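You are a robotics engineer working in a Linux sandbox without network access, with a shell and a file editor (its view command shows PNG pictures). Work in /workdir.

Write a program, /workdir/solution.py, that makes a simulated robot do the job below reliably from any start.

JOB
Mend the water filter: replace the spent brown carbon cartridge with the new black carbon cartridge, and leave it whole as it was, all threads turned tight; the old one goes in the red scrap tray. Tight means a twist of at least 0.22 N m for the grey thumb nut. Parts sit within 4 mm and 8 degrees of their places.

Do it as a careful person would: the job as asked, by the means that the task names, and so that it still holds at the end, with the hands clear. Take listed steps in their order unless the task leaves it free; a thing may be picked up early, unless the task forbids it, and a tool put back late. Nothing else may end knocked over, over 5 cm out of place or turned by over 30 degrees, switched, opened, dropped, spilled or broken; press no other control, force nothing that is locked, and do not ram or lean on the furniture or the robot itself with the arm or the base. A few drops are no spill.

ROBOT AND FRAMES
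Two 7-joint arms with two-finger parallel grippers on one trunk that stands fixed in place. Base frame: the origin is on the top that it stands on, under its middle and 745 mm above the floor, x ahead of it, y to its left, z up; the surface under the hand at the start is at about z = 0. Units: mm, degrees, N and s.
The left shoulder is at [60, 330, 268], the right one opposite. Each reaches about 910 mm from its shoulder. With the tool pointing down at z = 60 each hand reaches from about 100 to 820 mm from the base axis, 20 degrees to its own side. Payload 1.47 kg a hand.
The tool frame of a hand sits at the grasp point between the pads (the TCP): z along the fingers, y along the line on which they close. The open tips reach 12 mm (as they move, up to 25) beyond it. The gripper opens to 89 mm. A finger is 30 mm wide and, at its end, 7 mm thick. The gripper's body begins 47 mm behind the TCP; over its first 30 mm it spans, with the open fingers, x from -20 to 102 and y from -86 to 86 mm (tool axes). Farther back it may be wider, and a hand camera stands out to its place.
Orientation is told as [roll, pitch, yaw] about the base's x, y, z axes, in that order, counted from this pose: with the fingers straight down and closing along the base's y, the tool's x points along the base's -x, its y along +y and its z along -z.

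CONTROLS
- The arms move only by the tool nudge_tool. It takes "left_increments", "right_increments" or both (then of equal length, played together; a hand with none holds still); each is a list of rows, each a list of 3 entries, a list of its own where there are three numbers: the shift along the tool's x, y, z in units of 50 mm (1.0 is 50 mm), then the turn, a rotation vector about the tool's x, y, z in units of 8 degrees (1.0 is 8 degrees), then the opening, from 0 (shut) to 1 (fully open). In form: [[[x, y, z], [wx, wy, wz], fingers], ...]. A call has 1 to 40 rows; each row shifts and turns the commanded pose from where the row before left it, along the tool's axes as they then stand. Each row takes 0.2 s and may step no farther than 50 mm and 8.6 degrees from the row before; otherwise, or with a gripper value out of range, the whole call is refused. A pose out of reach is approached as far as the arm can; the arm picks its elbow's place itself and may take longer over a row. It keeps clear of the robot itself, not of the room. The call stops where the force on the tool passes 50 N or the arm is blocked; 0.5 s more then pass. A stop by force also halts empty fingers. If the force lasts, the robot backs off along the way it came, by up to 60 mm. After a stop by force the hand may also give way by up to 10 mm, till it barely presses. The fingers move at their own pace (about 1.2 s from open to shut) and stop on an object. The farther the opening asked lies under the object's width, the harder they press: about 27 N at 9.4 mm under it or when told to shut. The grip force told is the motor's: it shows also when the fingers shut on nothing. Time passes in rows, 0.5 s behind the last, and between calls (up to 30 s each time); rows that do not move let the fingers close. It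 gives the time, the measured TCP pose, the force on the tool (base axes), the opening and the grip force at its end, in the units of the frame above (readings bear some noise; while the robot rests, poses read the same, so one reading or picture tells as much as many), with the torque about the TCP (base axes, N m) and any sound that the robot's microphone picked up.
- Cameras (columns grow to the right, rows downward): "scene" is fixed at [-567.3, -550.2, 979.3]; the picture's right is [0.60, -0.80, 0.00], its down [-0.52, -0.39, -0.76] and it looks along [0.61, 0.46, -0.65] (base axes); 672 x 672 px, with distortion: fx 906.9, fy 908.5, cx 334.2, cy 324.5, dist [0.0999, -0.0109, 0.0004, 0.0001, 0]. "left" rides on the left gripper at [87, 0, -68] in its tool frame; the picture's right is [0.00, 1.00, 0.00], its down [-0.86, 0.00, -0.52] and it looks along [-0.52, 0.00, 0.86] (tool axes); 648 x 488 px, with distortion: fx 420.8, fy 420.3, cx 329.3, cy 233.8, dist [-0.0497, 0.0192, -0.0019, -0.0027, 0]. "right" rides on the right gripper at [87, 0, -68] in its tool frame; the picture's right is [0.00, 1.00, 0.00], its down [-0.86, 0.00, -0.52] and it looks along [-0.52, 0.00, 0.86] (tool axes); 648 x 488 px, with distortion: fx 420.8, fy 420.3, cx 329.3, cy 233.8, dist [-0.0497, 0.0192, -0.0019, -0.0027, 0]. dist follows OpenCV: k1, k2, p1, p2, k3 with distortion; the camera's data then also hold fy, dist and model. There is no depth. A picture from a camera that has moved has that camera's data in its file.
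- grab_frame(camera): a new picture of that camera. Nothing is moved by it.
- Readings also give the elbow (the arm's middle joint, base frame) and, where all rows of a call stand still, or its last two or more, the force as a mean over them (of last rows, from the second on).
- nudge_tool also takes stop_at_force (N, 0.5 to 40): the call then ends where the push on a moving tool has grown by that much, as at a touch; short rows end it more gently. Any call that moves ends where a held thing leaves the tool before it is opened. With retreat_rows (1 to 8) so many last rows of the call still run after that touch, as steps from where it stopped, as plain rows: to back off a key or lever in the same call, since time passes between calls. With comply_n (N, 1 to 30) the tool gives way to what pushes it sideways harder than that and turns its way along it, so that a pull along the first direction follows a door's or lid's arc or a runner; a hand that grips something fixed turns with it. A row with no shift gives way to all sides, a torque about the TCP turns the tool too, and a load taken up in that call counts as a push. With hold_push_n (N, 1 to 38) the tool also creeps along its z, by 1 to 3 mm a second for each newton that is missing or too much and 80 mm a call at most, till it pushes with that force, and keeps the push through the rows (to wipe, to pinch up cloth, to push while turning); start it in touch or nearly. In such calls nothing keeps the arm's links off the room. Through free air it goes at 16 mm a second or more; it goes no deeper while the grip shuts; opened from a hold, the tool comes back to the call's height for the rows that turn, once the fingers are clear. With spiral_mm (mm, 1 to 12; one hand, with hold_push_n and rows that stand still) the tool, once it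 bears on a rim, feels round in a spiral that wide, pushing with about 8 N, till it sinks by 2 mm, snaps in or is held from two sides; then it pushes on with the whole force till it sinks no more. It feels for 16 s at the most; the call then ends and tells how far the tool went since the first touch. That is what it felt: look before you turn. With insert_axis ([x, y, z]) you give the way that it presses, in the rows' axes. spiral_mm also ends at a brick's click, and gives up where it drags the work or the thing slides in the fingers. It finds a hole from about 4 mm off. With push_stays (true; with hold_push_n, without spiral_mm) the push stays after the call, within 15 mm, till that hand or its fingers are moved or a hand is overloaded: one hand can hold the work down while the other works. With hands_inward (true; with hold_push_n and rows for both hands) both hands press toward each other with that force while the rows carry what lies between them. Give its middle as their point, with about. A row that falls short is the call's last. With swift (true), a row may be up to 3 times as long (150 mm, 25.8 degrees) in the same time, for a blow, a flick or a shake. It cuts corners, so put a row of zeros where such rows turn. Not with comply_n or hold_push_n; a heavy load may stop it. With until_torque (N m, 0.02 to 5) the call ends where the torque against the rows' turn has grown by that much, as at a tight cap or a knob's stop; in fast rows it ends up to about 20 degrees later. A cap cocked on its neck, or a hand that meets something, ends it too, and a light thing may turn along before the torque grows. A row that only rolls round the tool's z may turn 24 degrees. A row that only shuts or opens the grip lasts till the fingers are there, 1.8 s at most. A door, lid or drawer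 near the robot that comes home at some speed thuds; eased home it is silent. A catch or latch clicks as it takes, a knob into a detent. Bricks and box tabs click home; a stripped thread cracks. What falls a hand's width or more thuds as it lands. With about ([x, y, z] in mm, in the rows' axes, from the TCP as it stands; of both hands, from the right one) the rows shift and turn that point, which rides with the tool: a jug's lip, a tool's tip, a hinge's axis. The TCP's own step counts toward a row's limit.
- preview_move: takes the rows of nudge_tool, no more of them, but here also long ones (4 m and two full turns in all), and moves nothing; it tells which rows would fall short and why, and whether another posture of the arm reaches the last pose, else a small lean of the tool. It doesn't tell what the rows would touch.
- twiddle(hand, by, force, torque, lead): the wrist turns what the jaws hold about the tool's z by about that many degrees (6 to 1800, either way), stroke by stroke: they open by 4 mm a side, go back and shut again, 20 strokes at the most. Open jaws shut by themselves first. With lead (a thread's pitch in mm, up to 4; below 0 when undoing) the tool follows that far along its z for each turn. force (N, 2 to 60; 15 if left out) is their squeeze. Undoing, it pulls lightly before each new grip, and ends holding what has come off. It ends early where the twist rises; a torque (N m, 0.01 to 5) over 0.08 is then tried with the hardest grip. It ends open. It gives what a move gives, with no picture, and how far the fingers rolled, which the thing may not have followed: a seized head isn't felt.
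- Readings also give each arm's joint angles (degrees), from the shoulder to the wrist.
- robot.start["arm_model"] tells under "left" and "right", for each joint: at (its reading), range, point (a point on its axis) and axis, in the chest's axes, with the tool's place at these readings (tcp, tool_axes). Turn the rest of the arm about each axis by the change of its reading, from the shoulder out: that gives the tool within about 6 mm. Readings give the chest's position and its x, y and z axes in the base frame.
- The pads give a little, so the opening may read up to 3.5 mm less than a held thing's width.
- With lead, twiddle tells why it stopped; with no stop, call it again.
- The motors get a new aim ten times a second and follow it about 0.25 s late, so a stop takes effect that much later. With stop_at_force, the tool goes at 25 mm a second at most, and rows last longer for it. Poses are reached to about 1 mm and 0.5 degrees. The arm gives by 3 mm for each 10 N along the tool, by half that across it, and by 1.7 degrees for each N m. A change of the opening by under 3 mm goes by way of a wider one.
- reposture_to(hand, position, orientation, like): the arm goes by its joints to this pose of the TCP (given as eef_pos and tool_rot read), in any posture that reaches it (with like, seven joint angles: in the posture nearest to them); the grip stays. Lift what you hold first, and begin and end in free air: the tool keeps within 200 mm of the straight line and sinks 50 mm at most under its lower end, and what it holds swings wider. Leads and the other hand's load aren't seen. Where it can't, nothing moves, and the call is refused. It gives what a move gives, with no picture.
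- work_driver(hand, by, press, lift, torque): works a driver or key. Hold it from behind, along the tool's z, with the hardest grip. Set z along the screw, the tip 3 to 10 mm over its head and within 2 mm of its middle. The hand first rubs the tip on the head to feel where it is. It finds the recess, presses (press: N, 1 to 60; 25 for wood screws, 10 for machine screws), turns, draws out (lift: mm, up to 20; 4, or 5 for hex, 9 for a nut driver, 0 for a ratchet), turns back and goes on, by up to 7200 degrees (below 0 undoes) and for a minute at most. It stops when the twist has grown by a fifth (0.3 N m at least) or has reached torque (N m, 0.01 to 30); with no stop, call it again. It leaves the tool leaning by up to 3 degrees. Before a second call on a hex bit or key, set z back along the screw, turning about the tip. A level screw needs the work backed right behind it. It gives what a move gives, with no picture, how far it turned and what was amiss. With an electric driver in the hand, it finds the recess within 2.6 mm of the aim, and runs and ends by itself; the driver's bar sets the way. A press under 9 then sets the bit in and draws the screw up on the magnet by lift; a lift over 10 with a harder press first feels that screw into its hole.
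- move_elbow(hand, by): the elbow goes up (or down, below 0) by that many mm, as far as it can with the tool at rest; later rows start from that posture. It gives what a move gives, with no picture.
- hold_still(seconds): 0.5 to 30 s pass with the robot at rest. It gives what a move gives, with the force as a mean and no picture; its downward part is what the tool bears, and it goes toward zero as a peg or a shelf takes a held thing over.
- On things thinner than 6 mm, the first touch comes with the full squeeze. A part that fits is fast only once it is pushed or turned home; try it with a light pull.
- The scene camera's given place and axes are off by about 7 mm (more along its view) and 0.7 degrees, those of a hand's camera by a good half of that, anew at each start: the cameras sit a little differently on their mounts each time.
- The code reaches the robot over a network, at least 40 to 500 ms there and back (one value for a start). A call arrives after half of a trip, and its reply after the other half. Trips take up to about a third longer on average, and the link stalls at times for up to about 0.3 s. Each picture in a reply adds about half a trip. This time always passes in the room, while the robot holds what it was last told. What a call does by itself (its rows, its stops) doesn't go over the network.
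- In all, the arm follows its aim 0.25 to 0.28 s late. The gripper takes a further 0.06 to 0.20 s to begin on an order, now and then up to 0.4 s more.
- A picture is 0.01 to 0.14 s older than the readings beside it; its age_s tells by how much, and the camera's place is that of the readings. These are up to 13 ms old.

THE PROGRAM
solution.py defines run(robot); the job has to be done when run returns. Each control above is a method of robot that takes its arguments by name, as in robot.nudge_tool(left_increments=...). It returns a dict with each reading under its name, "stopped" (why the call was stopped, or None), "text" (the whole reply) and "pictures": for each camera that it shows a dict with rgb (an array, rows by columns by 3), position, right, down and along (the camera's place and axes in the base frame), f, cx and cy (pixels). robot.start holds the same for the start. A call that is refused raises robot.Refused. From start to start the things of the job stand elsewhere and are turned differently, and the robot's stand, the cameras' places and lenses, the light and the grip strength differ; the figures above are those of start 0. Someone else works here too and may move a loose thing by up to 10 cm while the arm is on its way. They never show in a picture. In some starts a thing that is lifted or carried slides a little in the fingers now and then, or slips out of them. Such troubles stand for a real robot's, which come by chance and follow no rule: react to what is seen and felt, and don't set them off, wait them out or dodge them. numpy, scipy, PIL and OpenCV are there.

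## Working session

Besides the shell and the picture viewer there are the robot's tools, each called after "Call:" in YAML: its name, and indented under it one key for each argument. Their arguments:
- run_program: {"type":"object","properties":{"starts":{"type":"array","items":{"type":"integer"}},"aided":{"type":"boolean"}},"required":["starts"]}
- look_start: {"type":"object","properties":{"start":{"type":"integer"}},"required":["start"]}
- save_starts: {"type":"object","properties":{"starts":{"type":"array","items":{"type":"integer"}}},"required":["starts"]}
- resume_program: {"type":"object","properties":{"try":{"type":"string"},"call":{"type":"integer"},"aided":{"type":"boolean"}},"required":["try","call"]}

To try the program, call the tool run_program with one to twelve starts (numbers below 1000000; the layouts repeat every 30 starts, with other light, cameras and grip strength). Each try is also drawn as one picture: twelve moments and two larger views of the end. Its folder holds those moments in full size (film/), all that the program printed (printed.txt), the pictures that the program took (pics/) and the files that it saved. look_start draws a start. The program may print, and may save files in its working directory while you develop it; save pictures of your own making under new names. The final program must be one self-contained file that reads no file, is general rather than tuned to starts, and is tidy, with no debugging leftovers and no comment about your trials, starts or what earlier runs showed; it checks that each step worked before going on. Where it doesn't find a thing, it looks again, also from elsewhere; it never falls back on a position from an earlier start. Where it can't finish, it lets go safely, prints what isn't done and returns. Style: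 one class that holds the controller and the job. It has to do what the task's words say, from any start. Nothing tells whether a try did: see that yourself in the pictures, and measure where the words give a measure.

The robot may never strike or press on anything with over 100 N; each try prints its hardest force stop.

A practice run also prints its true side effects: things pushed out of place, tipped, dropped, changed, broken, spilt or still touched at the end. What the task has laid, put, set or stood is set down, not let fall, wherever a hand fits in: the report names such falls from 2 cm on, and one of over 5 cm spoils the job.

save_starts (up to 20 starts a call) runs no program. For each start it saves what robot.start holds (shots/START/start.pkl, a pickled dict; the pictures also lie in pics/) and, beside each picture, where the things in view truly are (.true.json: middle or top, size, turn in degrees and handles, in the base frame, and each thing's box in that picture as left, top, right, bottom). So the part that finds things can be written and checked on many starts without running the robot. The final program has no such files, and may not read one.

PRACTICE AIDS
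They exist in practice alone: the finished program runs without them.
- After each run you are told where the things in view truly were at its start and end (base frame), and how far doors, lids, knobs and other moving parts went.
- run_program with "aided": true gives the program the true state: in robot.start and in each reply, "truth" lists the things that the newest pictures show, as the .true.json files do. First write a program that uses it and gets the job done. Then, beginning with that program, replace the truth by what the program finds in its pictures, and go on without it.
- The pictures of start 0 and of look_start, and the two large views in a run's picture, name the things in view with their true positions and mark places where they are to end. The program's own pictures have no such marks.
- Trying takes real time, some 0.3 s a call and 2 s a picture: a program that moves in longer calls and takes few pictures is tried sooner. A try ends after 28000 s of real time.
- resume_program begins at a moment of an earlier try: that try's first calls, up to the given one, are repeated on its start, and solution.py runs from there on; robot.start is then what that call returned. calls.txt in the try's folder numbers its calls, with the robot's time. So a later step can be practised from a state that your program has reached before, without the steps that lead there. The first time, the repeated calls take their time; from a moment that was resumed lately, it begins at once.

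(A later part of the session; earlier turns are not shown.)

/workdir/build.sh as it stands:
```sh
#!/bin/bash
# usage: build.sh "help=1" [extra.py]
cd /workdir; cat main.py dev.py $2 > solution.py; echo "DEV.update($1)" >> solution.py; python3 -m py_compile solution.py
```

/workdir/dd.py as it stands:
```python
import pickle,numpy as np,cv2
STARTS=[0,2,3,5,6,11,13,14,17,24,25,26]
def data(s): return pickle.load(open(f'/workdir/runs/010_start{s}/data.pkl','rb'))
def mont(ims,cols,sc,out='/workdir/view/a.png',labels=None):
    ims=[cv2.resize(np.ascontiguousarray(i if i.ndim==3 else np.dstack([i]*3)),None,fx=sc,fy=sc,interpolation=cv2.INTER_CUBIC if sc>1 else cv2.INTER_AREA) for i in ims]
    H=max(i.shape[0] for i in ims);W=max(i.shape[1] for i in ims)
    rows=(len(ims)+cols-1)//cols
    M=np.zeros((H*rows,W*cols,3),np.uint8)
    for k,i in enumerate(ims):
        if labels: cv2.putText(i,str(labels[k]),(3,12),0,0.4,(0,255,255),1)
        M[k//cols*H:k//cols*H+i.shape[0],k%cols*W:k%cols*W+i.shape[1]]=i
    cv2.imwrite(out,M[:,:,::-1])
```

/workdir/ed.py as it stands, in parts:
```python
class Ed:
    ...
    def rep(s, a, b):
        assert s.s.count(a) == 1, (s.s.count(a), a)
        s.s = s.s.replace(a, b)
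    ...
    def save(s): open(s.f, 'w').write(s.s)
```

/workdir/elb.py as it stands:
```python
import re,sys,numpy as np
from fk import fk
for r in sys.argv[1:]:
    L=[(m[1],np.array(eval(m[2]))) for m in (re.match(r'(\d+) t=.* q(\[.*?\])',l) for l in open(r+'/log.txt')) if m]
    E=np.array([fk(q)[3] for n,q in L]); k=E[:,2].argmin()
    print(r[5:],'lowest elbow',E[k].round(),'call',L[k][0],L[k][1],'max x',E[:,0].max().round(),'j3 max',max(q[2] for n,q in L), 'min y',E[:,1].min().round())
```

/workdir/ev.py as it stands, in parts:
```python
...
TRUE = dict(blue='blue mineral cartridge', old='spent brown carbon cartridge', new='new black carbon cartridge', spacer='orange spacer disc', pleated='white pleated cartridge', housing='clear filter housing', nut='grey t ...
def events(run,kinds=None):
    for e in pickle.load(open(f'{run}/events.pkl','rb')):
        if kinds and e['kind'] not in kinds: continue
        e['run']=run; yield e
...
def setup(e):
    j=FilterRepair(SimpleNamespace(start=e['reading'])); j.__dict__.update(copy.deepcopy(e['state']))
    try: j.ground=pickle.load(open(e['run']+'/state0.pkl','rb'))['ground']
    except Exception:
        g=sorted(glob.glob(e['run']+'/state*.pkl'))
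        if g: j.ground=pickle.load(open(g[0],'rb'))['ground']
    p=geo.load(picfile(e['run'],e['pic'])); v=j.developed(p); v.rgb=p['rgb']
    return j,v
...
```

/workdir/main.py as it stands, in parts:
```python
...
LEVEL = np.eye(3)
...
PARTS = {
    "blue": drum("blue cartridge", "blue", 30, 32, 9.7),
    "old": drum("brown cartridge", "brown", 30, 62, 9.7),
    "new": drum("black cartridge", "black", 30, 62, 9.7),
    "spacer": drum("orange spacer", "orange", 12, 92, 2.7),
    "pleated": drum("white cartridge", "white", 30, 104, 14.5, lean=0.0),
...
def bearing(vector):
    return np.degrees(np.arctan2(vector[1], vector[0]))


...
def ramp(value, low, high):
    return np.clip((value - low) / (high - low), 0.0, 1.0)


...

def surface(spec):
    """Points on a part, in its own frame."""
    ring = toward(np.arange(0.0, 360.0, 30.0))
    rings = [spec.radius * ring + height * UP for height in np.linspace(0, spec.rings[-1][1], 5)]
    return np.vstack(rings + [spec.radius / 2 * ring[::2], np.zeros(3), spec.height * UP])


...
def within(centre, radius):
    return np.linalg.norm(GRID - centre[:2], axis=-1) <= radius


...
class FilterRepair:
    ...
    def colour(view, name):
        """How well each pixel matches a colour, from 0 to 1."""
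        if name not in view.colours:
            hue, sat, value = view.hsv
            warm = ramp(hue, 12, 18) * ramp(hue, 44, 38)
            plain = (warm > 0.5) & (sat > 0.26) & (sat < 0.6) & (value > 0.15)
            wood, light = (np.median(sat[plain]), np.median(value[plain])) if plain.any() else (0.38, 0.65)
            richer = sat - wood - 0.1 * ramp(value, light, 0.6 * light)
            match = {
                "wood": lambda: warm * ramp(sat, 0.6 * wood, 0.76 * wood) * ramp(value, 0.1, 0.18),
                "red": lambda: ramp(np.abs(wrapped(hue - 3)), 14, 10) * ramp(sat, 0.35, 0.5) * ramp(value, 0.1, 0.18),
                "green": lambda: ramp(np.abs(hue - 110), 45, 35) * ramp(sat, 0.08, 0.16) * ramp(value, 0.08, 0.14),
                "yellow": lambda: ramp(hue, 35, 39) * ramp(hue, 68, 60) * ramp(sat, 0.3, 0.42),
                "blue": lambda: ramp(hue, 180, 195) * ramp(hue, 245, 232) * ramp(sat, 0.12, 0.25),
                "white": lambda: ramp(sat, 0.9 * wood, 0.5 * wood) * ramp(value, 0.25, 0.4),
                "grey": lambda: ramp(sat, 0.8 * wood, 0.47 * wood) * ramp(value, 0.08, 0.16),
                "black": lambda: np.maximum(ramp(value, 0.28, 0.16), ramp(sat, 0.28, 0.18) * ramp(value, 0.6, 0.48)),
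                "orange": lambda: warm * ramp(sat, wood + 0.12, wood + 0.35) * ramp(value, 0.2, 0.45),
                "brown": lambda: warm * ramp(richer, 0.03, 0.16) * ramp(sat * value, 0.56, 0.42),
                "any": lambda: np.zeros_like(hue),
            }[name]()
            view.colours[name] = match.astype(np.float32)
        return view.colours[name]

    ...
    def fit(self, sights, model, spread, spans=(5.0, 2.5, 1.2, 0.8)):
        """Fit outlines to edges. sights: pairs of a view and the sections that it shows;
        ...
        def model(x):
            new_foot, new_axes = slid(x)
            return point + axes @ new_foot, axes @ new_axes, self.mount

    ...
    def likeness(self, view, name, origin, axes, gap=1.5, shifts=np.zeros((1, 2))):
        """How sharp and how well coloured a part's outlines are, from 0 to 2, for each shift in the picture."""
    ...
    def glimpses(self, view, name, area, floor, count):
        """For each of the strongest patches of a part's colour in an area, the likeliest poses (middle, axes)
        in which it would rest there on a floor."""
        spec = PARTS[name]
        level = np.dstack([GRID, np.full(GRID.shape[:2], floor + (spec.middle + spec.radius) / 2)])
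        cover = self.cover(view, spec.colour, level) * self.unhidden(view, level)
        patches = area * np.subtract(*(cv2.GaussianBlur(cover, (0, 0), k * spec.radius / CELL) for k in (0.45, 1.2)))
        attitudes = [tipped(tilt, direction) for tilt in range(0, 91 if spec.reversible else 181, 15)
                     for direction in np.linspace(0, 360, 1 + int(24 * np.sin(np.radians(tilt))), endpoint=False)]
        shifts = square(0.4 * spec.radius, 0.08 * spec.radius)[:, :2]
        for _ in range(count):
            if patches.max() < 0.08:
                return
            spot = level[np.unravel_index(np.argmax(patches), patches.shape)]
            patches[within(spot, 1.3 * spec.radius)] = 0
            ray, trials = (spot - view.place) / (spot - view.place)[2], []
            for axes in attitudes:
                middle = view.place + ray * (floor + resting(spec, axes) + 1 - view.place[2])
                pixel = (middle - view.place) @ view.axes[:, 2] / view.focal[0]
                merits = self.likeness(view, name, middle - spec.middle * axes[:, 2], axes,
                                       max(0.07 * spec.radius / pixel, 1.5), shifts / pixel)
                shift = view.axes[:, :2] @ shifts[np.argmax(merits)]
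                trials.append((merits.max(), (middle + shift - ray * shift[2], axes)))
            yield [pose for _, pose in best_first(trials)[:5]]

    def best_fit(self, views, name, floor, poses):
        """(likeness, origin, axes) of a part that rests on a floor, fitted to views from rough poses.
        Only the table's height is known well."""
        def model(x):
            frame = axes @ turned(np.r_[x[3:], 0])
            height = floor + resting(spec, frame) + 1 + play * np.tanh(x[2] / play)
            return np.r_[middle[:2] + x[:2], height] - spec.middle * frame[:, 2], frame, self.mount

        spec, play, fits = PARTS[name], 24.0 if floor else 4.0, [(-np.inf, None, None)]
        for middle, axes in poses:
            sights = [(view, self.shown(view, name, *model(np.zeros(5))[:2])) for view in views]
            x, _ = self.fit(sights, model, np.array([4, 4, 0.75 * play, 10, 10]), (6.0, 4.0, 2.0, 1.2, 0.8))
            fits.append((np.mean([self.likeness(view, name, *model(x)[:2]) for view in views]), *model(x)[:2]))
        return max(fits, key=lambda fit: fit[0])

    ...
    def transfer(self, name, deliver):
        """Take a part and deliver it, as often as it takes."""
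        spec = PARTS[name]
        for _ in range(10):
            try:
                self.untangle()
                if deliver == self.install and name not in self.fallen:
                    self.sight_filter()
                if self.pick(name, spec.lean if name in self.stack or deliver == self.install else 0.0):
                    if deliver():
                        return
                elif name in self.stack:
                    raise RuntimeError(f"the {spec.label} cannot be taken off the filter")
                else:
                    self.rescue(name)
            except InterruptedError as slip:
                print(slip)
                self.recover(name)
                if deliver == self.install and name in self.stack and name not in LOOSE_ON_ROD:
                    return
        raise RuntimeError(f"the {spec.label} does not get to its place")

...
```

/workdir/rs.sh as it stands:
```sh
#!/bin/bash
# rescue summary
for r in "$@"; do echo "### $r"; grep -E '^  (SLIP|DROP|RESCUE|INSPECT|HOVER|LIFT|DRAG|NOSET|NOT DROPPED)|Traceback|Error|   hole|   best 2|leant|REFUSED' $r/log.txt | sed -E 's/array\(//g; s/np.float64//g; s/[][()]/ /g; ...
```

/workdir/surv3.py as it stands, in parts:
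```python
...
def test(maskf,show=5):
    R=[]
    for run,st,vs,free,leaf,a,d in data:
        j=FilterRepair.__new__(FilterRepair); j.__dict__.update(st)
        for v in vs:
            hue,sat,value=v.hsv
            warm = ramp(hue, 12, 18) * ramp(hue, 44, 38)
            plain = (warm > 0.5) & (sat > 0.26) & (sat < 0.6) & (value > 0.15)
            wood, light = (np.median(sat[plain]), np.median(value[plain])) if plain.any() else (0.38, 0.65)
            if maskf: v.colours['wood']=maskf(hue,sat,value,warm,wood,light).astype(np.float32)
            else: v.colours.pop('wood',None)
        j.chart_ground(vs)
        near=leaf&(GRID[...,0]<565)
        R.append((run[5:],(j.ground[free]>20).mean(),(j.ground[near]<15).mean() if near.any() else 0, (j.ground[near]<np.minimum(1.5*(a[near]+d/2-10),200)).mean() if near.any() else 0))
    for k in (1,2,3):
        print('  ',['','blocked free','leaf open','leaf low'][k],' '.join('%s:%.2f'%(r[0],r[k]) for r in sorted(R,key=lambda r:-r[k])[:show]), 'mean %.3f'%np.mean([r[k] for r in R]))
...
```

```bash
cd /workdir && cat > surv6.py <<'EOF'
from surv3 import *
for lo in (0.68,0.58):
  for s0,h0 in ((0.08,37),(0.08,39),(0.10,37)):
    print(lo,s0,h0)
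    test(lambda hue,sat,value,warm,wood,light: np.maximum(warm*ramp(sat/wood-(0.68-(0.68-lo)*ramp(value,.78,.88)),-0.08,0.08)*ramp(value,0.1,0.18), ramp(value,0.96,0.99)*ramp(hue,h0,h0+4)*ramp(hue,68,62)*ramp(sat,s0,s0+.05)),3)
EOF
python3 surv6.py
```

```text
0.68 0.08 37
   blocked free 031_start25:0.00 031_start21:0.00 031_start20:0.00 mean 0.000
   leaf open 030_start7:0.03 021_start45:0.02 028_start11:0.02 mean 0.002
   leaf low 030_start7:0.06 021_start45:0.03 028_start2:0.02 mean 0.003
0.68 0.08 39
   blocked free 031_start25:0.00 031_start21:0.00 031_start20:0.00 mean 0.000
   leaf open 030_start7:0.03 021_start45:0.02 028_start11:0.02 mean 0.002
   leaf low 030_start7:0.06 021_start45:0.03 028_start2:0.02 mean 0.003
0.68 0.1 37
   blocked free 031_start25:0.00 031_start21:0.00 031_start20:0.00 mean 0.000
   leaf open 030_start7:0.03 021_start45:0.02 028_start11:0.02 mean 0.002
   leaf low 030_start7:0.06 021_start45:0.03 028_start2:0.02 mean 0.003
0.58 0.08 37
   blocked free 031_start25:0.00 031_start21:0.00 031_start20:0.00 mean 0.000
   leaf open 030_start7:0.03 021_start45:0.02 028_start11:0.02 mean 0.002
   leaf low 030_start7:0.06 021_start45:0.03 028_start2:0.02 mean 0.003
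0.58 0.08 39
   blocked free 031_start25:0.00 031_start21:0.00 031_start20:0.00 mean 0.000
   leaf open 030_start7:0.03 021_start45:0.02 028_start11:0.02 mean 0.002
   leaf low 030_start7:0.06 021_start45:0.03 028_start2:0.02 mean 0.003
0.58 0.1 37
   blocked free 031_start25:0.00 031_start21:0.00 031_start20:0.00 mean 0.000
   leaf open 030_start7:0.03 021_start45:0.02 028_start11:0.02 mean 0.002
   leaf low 030_start7:0.06 021_start45:0.03 028_start2:0.02 mean 0.003
```

```bash
cd /workdir && cat ed.py && python3 - <<'EOF'
from ed import Ed
e=Ed('main.py')
e.rep('''            warm = ramp(hue, 12, 18) * ramp(hue, 44, 38)
            plain = (warm > 0.5) & (sat > 0.26) & (sat < 0.6) & (value > 0.15)
''','''            glare = ramp(value, 0.96, 0.99)
            warm = ramp(hue, 12, 18) * ramp(hue - 24 * glare, 44, 38)
            bleached = warm * glare * ramp(hue, 37, 41) * ramp(sat, 0.08, 0.13)
            plain = (hue > 15) & (hue < 41) & (sat > 0.26) & (sat < 0.6) & (value > 0.15)
''')
e.rep('''            match = {
                "wood": lambda: warm * ramp(sat, 0.6 * wood, 0.76 * wood) * ramp(value, 0.1, 0.18),
''','''            woody = ramp(sat / wood + 0.1 * ramp(value, 0.78, 0.88), 0.6, 0.76)
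            match = {
                "wood": lambda: np.maximum(warm * woody * ramp(value, 0.1, 0.18), bleached),
''')
e.rep('''ramp(sat, 0.9 * wood, 0.5 * wood) * ramp(value, 0.25, 0.4),''','''ramp(sat, 0.9 * wood, 0.5 * wood) * ramp(value, 0.25, 0.4) * (1 - bleached),''')
e.rep('''ramp(sat, 0.8 * wood, 0.47 * wood) * ramp(value, 0.08, 0.16),''','''ramp(sat, 0.8 * wood, 0.47 * wood) * ramp(value, 0.08, 0.16) * (1 - bleached),''')
e.rep('''        """How well each pixel matches a colour, from 0 to 1."""''','''        """How well each pixel matches a colour, from 0 to 1. Glare turns warm colours pale and yellowish."""''')
e.rep("for _ in range(10):\n            try:","for _ in range(14):\n            try:")
e.save()
EOF
python3 -c "
from surv3 import *
test(None)"; grep -n "INSPECT\|best\|RESCUE\|LIFT\|SLIP\|hole" runs/031_start17/log.txt | cut -c1-170 | head -90; cat t4.py; ls t*.py
```

```text
class Ed:
    def __init__(s, f='main.py'): s.f = f; s.s = open(f).read()
    def rep(s, a, b):
        assert s.s.count(a) == 1, (s.s.count(a), a)
        s.s = s.s.replace(a, b)
    def span(s, a, b, new):
        i = s.s.index(a); j = s.s.index(b, i); s.s = s.s[:i] + new + s.s[j:]
    def save(s): open(s.f, 'w').write(s.s)
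   blocked free 031_start25:0.00 031_start21:0.00 031_start20:0.00 031_start19:0.00 031_start18:0.00 mean 0.000
   leaf open 030_start7:0.03 021_start45:0.02 028_start11:0.02 028_start5:0.01 028_start2:0.01 mean 0.002
   leaf low 030_start7:0.06 021_start45:0.03 028_start2:0.02 028_start11:0.02 028_start5:0.02 mean 0.003
57:  SLIP cap [210.  60. 180.  69.  -0.]
62:   best 1 1.82  (array([203.,  51.,   8.]), array([ 0.33,  0.31, -0.89]))
63:   best 1 1.84  (array([203.,  52.,  11.]), array([0.53, 0.79, 0.3 ]))
70:   best 2 1.64  (array([202.,  50.,   5.]), array([ 0.01, -0.03, -1.  ]))
71:   hole 1.11
72:  INSPECT cap [203.  52.   0.] (array([202. ,  49.6,   8. ]), 0, 0) true [201.0, 50.0, 8.0] 0 -74.0
86:  SLIP cap [216.  71.  74.  69.  -0.]
91:   best 1 1.71  (array([183.,  38.,  14.]), array([0.35, 0.63, 0.7 ]))
98:   best 2 1.48  (array([182.,  36.,   8.]), array([ 0.,  0., -1.]))
99:   hole 5.34
100:  INSPECT cap [183.  38.   0.] (array([182.3,  35.7,   8. ]), 180, 0) true [182.0, 36.0, 8.0] 180 -12.0
102:  RESCUE cap call 94
113:  LIFT True (22, [(44, np.float64(-65.0)), (70, np.float64(5.0)), (71, np.float64(10.0))])
124:   best 1 1.53  (array([ 212., -156.,   11.]), array([ 0.04, -0.31, -0.95]))
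132:   best 2 1.54  (array([ 213., -157.,   12.]), array([-0.81,  0.05,  0.59]))
133:   hole 1.25
134:  INSPECT cap [ 212. -156.    0.] (array([ 213. , -156.6,   11.8]), 54, 177) true [213.0, -156.0, 11.0] 90 7.0
136:  RESCUE cap call 124
145:  LIFT False None
149:   best 1 1.67  (array([ 214., -157.,   11.]), array([ 0.07,  1.  , -0.02]))
150:   best 1 1.67  (array([ 214., -157.,   11.]), array([ 0.07,  1.  , -0.02]))
157:   best 2 1.61  (array([ 214., -157.,   11.]), array([0.07, 1.  , 0.01]))
158:  INSPECT cap [ 214. -157.    0.] (array([ 213.6, -157. ,   10.8]), 89, 86) true [213.0, -157.0, 11.0] 90 -3.0
160:  RESCUE cap call 144
166:  LIFT False None
170:   best 1 1.62  (array([ 213., -158.,   11.]), array([-0.91,  0.14,  0.39]))
171:   best 1 1.64  (array([ 214., -158.,   10.]), array([ 0.11, -0.22, -0.97]))
178:   best 2 1.56  (array([ 213., -158.,   10.]), array([-0.88,  0.22,  0.42]))
179:  INSPECT cap [ 214. -158.    0.] (array([ 212.6, -158.4,   10.4]), 65, 166) true [213.0, -157.0, 11.0] 90 -3.0
181:  RESCUE cap call 161
191:   best 1 1.72  (array([ 228., -136.,   10.]), array([-0.7 , -0.61, -0.37]))
192:   best 1 1.33  (array([ 232., -132.,   11.]), array([ 0.68,  0.65, -0.32]))
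199:   best 2 1.50  (array([ 229., -135.,    8.]), array([ 0.01,  0.  , -1.  ]))
200:   hole 5.26
201:  INSPECT cap [ 228. -136.    0.] (array([ 229.4, -134.6,    8. ]), 180, 0) true [229.0, -134.0, 8.0] 180 -67.0
203:  RESCUE cap call 178
213:  LIFT True (22, [(44, np.float64(-65.0)), (70, np.float64(5.0)), (71, np.float64(10.0))])
230:   best 1 1.64  (array([ 217., -157.,   10.]), array([-0.05, -0.3 , -0.95]))
238:   best 2 1.56  (array([ 218., -156.,   10.]), array([0.85, 0.3 , 0.43]))
239:  INSPECT cap [ 217. -157.    0.] (array([ 218.3, -156.4,   10.4]), 65, 20) true [217.0, -155.0, 11.0] 90 9.0
241:  RESCUE cap call 210
250:  LIFT False None
254:   best 1 1.54  (array([ 212., -161.,   10.]), array([ 0.4 , -0.9 ,  0.17]))
262:   best 2 1.58  (array([ 211., -158.,   10.]), array([-0.34,  0.94,  0.  ]))
263:  INSPECT cap [ 212. -161.    0.] (array([ 211.4, -158.4,   10.1]), 90, 110) true [211.0, -158.0, 11.0] 90 -160.0
265:  RESCUE cap call 231
276:  LIFT True (16, [(30, np.float64(0.0)), (31, np.float64(-5.0)), (31, np.float64(5.0))])
284:   best 1 1.75  (array([153.,  89.,   9.]), array([-0.46,  0.89, -0.01]))
285:   best 1 0.98  (array([163.,  93.,  11.]), array([ 0.27, -0.96,  0.03]))
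292:   best 2 1.63  (array([153.,  90.,  11.]), array([-0.45,  0.89,  0.07]))
293:  INSPECT cap [153.  89.   0.] (array([152.9,  89.9,  10.7]), 86, 117) true [153.0, 89.0, 11.0] 90 -152.0
295:  RESCUE cap call 258
304:  LIFT True (22, [(13, np.float64(-65.0)), (14, np.float64(-60.0)), (32, np.float64(0.0))])
315:   best 1 1.63  (array([ 217., -157.,   11.]), array([ 0.01, -0.68,  0.74]))
322:   best 2 1.54  (array([ 217., -157.,    5.]), array([-0.  , -0.01, -1.  ]))
323:   hole 0.77
324:  INSPECT cap [ 217. -157.    0.] (array([ 216.7, -156.9,    8. ]), 0, 0) true [216.0, -157.0, 8.0] 0 -99.0
from ev import *
import glob,time
np.set_printoptions(suppress=True,precision=0)
for run in sys.argv[1:]:
    for e in events(run,['glimpse']):
        n=e['name']; j,v=setup(e); t=e['truth'].get(TRUE[n]); t0=time.time()
        f=sorted(j.hunt(v,n,np.r_[j.pose[:2],0]),key=lambda f:-f[0])
        tc=None if t is None else np.array(t['centre'])
        print(run[5:],e['pic'],n,tc,t and t['tilt'],'|',' '.join('%.2f%s%s'%(m,'*' if tc is not None and np.linalg.norm((p-tc)[:2])<(55 if n=='housing' else 15) else '', '@%d'%p[2] if p[2] else '') for m,p in f[:5]),'%.0fs'%(time.time()-t0))
t1.py
t10.py
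t11.py
t12.py
t13.py
t14.py
t15.py
t2.py
t3.py
t4.py
t5.py
t6.py
t7.py
t8.py
t9.py
```

```bash
cd /workdir && cat > t16.py <<'EOF'
from ev import *
import time
np.set_printoptions(suppress=True,precision=0)
names=sys.argv[1].split(',')
bad=0;tot=0
for run in sorted(glob.glob('runs/0[23]*_start*')):
    try: es=[e for e in events(run,['close']) if e['name'] in names]
    except Exception: continue
    k=0
    while k+1<len(es):
        a,b=es[k],es[k+1]; n=a['name']
        ta,tb=a['truth'].get(TRUE[n]),b['truth'].get(TRUE[n])
        if not ta or not tb or 'centre' not in ta or b['pic']-a['pic']>8 or np.linalg.norm(np.subtract(ta['centre'],tb['centre']))>1.5: k+=1; continue
        k+=2
        if ta['centre'][2]>45: continue
        try: j,va=setup(a); _,vb=setup(b)
        except Exception: continue
        place=np.r_[ta['centre'][:2],0.]; views=[va,vb]; area=within(place,60)
        rough=[pose for view in views for poses in j.glimpses(view,n,area,0.,2) for pose in poses]
        l,o,R=j.best_fit(views,n,0.,rough)
        if o is None: print(run,n,'none'); continue
        tilt=np.degrees(np.arccos(abs(R[2,2]))); tt=min(ta['tilt'],180-ta['tilt'])
        dd=(bearing(R[:,2])-ta['yaw'])%180
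        c=o+R[:,2]*PARTS[n].height/2
        wrong=abs(tilt-tt)>10 or np.linalg.norm((c-ta['centre'])[:2])>4
        tot+=1; bad+=wrong
        if wrong or tt>8: print(run[5:],a['pic'],n,'%.2f tilt %.0f true %d dir %.0f'%(l,tilt,ta['tilt'],dd),c-ta['centre'],'WRONG'*int(wrong))
print(bad,'of',tot)
EOF
time python3 t16.py cap,nut
```

```text
runs/024_start50 nut none
024_start50 148 nut 0.41 tilt 51 true 180 dir 101 [ 31. -58.   9.] WRONG
runs/024_start50 nut none
runs/024_start50 nut none
026_start50 171 nut 1.72 tilt 89 true 90 dir 90 [ 0.  0. -0.] 
026_start50 203 nut 1.51 tilt 89 true 90 dir 91 [-1.  0.  1.] 
runs/028_start0 nut none
runs/028_start0 nut none
028_start10 570 cap 1.49 tilt 22 true 0 dir 158 [-0. -0.  1.] WRONG
runs/028_start6 nut none
runs/028_start6 nut none
runs/028_start6 nut none
028_start6 467 nut 1.22 tilt 88 true 90 dir 91 [-0. -0. -1.] 
031_start17 119 cap 1.54 tilt 54 true 90 dir 170 [-0. -1.  1.] WRONG
031_start17 140 cap 1.61 tilt 89 true 90 dir 89 [ 1.  0. -0.] 
031_start17 157 cap 1.56 tilt 65 true 90 dir 169 [-0. -1. -1.] WRONG
031_start17 205 cap 1.56 tilt 65 true 90 dir 11 [ 1. -1. -1.] WRONG
031_start17 226 cap 1.58 tilt 90 true 90 dir 90 [ 0. -0. -1.] 
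031_start17 254 cap 1.63 tilt 86 true 90 dir 89 [-0.  1. -0.] 
031_start19 271 nut 1.44 tilt 19 true 19 dir 169 [-1.  0. -1.] 
031_start20 149 cap 1.62 tilt 90 true 90 dir 90 [ 0. -0. -0.] 
031_start21 124 cap 1.33 tilt 87 true 90 dir 87 [1. 1. 1.] 
031_start21 182 cap 1.28 tilt 54 true 0 dir 96 [-1. -0.  1.] WRONG
031_start21 198 cap 1.27 tilt 20 true 0 dir 44 [ 2. -0. -1.] WRONG
031_start21 328 nut 1.30 tilt 88 true 90 dir 90 [-1. -0. -0.] 
7 of 69
real	2m5.614s
user	2m5.051s
sys	0m0.278s
```

```bash
cd /workdir && python3 - <<'EOF'
from ed import Ed
e=Ed('main.py')
e.rep('''def surface(spec):''','''def unsteadiness(axes):
    """0 for a round part that stands or lies on its side, up to 1 for one that leans halfway."""
    return min(3.0 * abs(axes[2, 2]) * np.hypot(*axes[:2, 2]), 1.0) ** 2


def surface(spec):''')
e.rep('''trials.append((merits.max(), (middle + shift - ray * shift[2], axes)))''','''trials.append((merits.max() - 0.12 * unsteadiness(axes), (middle + shift - ray * shift[2], axes)))''')
e.rep('''            fits.append((np.mean([self.likeness(view, name, *model(x)[:2]) for view in views]), *model(x)[:2]))
        return max(fits, key=lambda fit: fit[0])''','''            fits.append((np.mean([self.likeness(view, name, *model(x)[:2]) for view in views]), *model(x)[:2]))
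        return max(fits, key=lambda fit: fit[0] - 0.12 * unsteadiness(fit[2]))''')
e.rep("[(-np.inf, None, None)]","[(-np.inf, np.zeros(3), LEVEL)]")
e.save()
EOF
sed -i 's/if o is None:/if l<0:/' t16.py; (python3 t16.py cap,nut > a.txt &  python3 t16.py spacer,housing,old,new,pleated > b.txt; wait); cat a.txt; grep -c . b.txt; grep "WRONG\|of" b.txt
```

```text
runs/024_start50 nut none
024_start50 148 nut 0.30 tilt 83 true 180 dir 99 [ 31. -51.  10.] WRONG
runs/024_start50 nut none
runs/024_start50 nut none
026_start50 171 nut 1.72 tilt 89 true 90 dir 90 [ 0.  0. -0.] 
026_start50 203 nut 1.51 tilt 89 true 90 dir 91 [-1.  0.  1.] 
runs/028_start0 nut none
runs/028_start0 nut none
runs/028_start6 nut none
runs/028_start6 nut none
runs/028_start6 nut none
028_start6 467 nut 1.22 tilt 88 true 90 dir 91 [-0. -0. -1.] 
031_start17 119 cap 1.51 tilt 89 true 90 dir 92 [0. 0. 0.] 
031_start17 140 cap 1.61 tilt 90 true 90 dir 88 [ 1.  0. -0.] 
031_start17 157 cap 1.57 tilt 90 true 90 dir 94 [ 0. -0. -0.] 
031_start17 205 cap 1.54 tilt 88 true 90 dir 93 [ 0. -2. -0.] 
031_start17 226 cap 1.58 tilt 90 true 90 dir 90 [ 0. -0. -1.] 
031_start17 254 cap 1.63 tilt 90 true 90 dir 89 [ 0.  0. -0.] 
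031_start19 271 nut 1.44 tilt 18 true 19 dir 174 [-1.  0. -1.] 
031_start20 149 cap 1.62 tilt 90 true 90 dir 90 [ 0. -0. -0.] 
031_start21 124 cap 1.38 tilt 85 true 90 dir 92 [1. 1. 2.] 
031_start21 328 nut 1.30 tilt 88 true 90 dir 90 [-1. -0. -0.] 
1 of 69
45
0 of 54
```

```bash
cd /workdir && ./build.sh "" && cat chk.sh rs2.sh
```

```text
#!/bin/bash
for r in "$@"; do echo "#### $r  previews failed: $(grep -c ' preview ' $r/log.txt) elbows: $(grep -c ' move_ ' $r/log.txt)"; grep -nE 'leant on|SLIP|MOVED|NOSET|INPLACE False|(PART [a-z]+|FILTER [a-z]+) None|Traceback|REFUSED|repos.*right' $r/log.txt | tail -n +2 | sed -E 's/ F\[.*q\[/ q[/; s/, /,/g' | tr -s ' ' | cut -c1-150 | head -14; grep -v " move_ " $r/log.txt | grep -o "out of reach.*" | cut -c48-150 | head -4; grep -o 'fingers rolled.*' $r/log.txt | cut -c1-120; done; python3 elb.py "$@"
#!/bin/bash
W=${W:-900} ./rs.sh "$@" | sed -E 's/best 2 ([0-9.]+)[^|]*\|/\1/g; s/INSPECT [a-z]+ [-0-9]+ [-0-9]+ [-0-9]+//g; s/(HOVER 0 None *\| *)+//g; s/\.0([, ])/\1/g' | tr -s ' ' | cut -c1-${C:-260}
```

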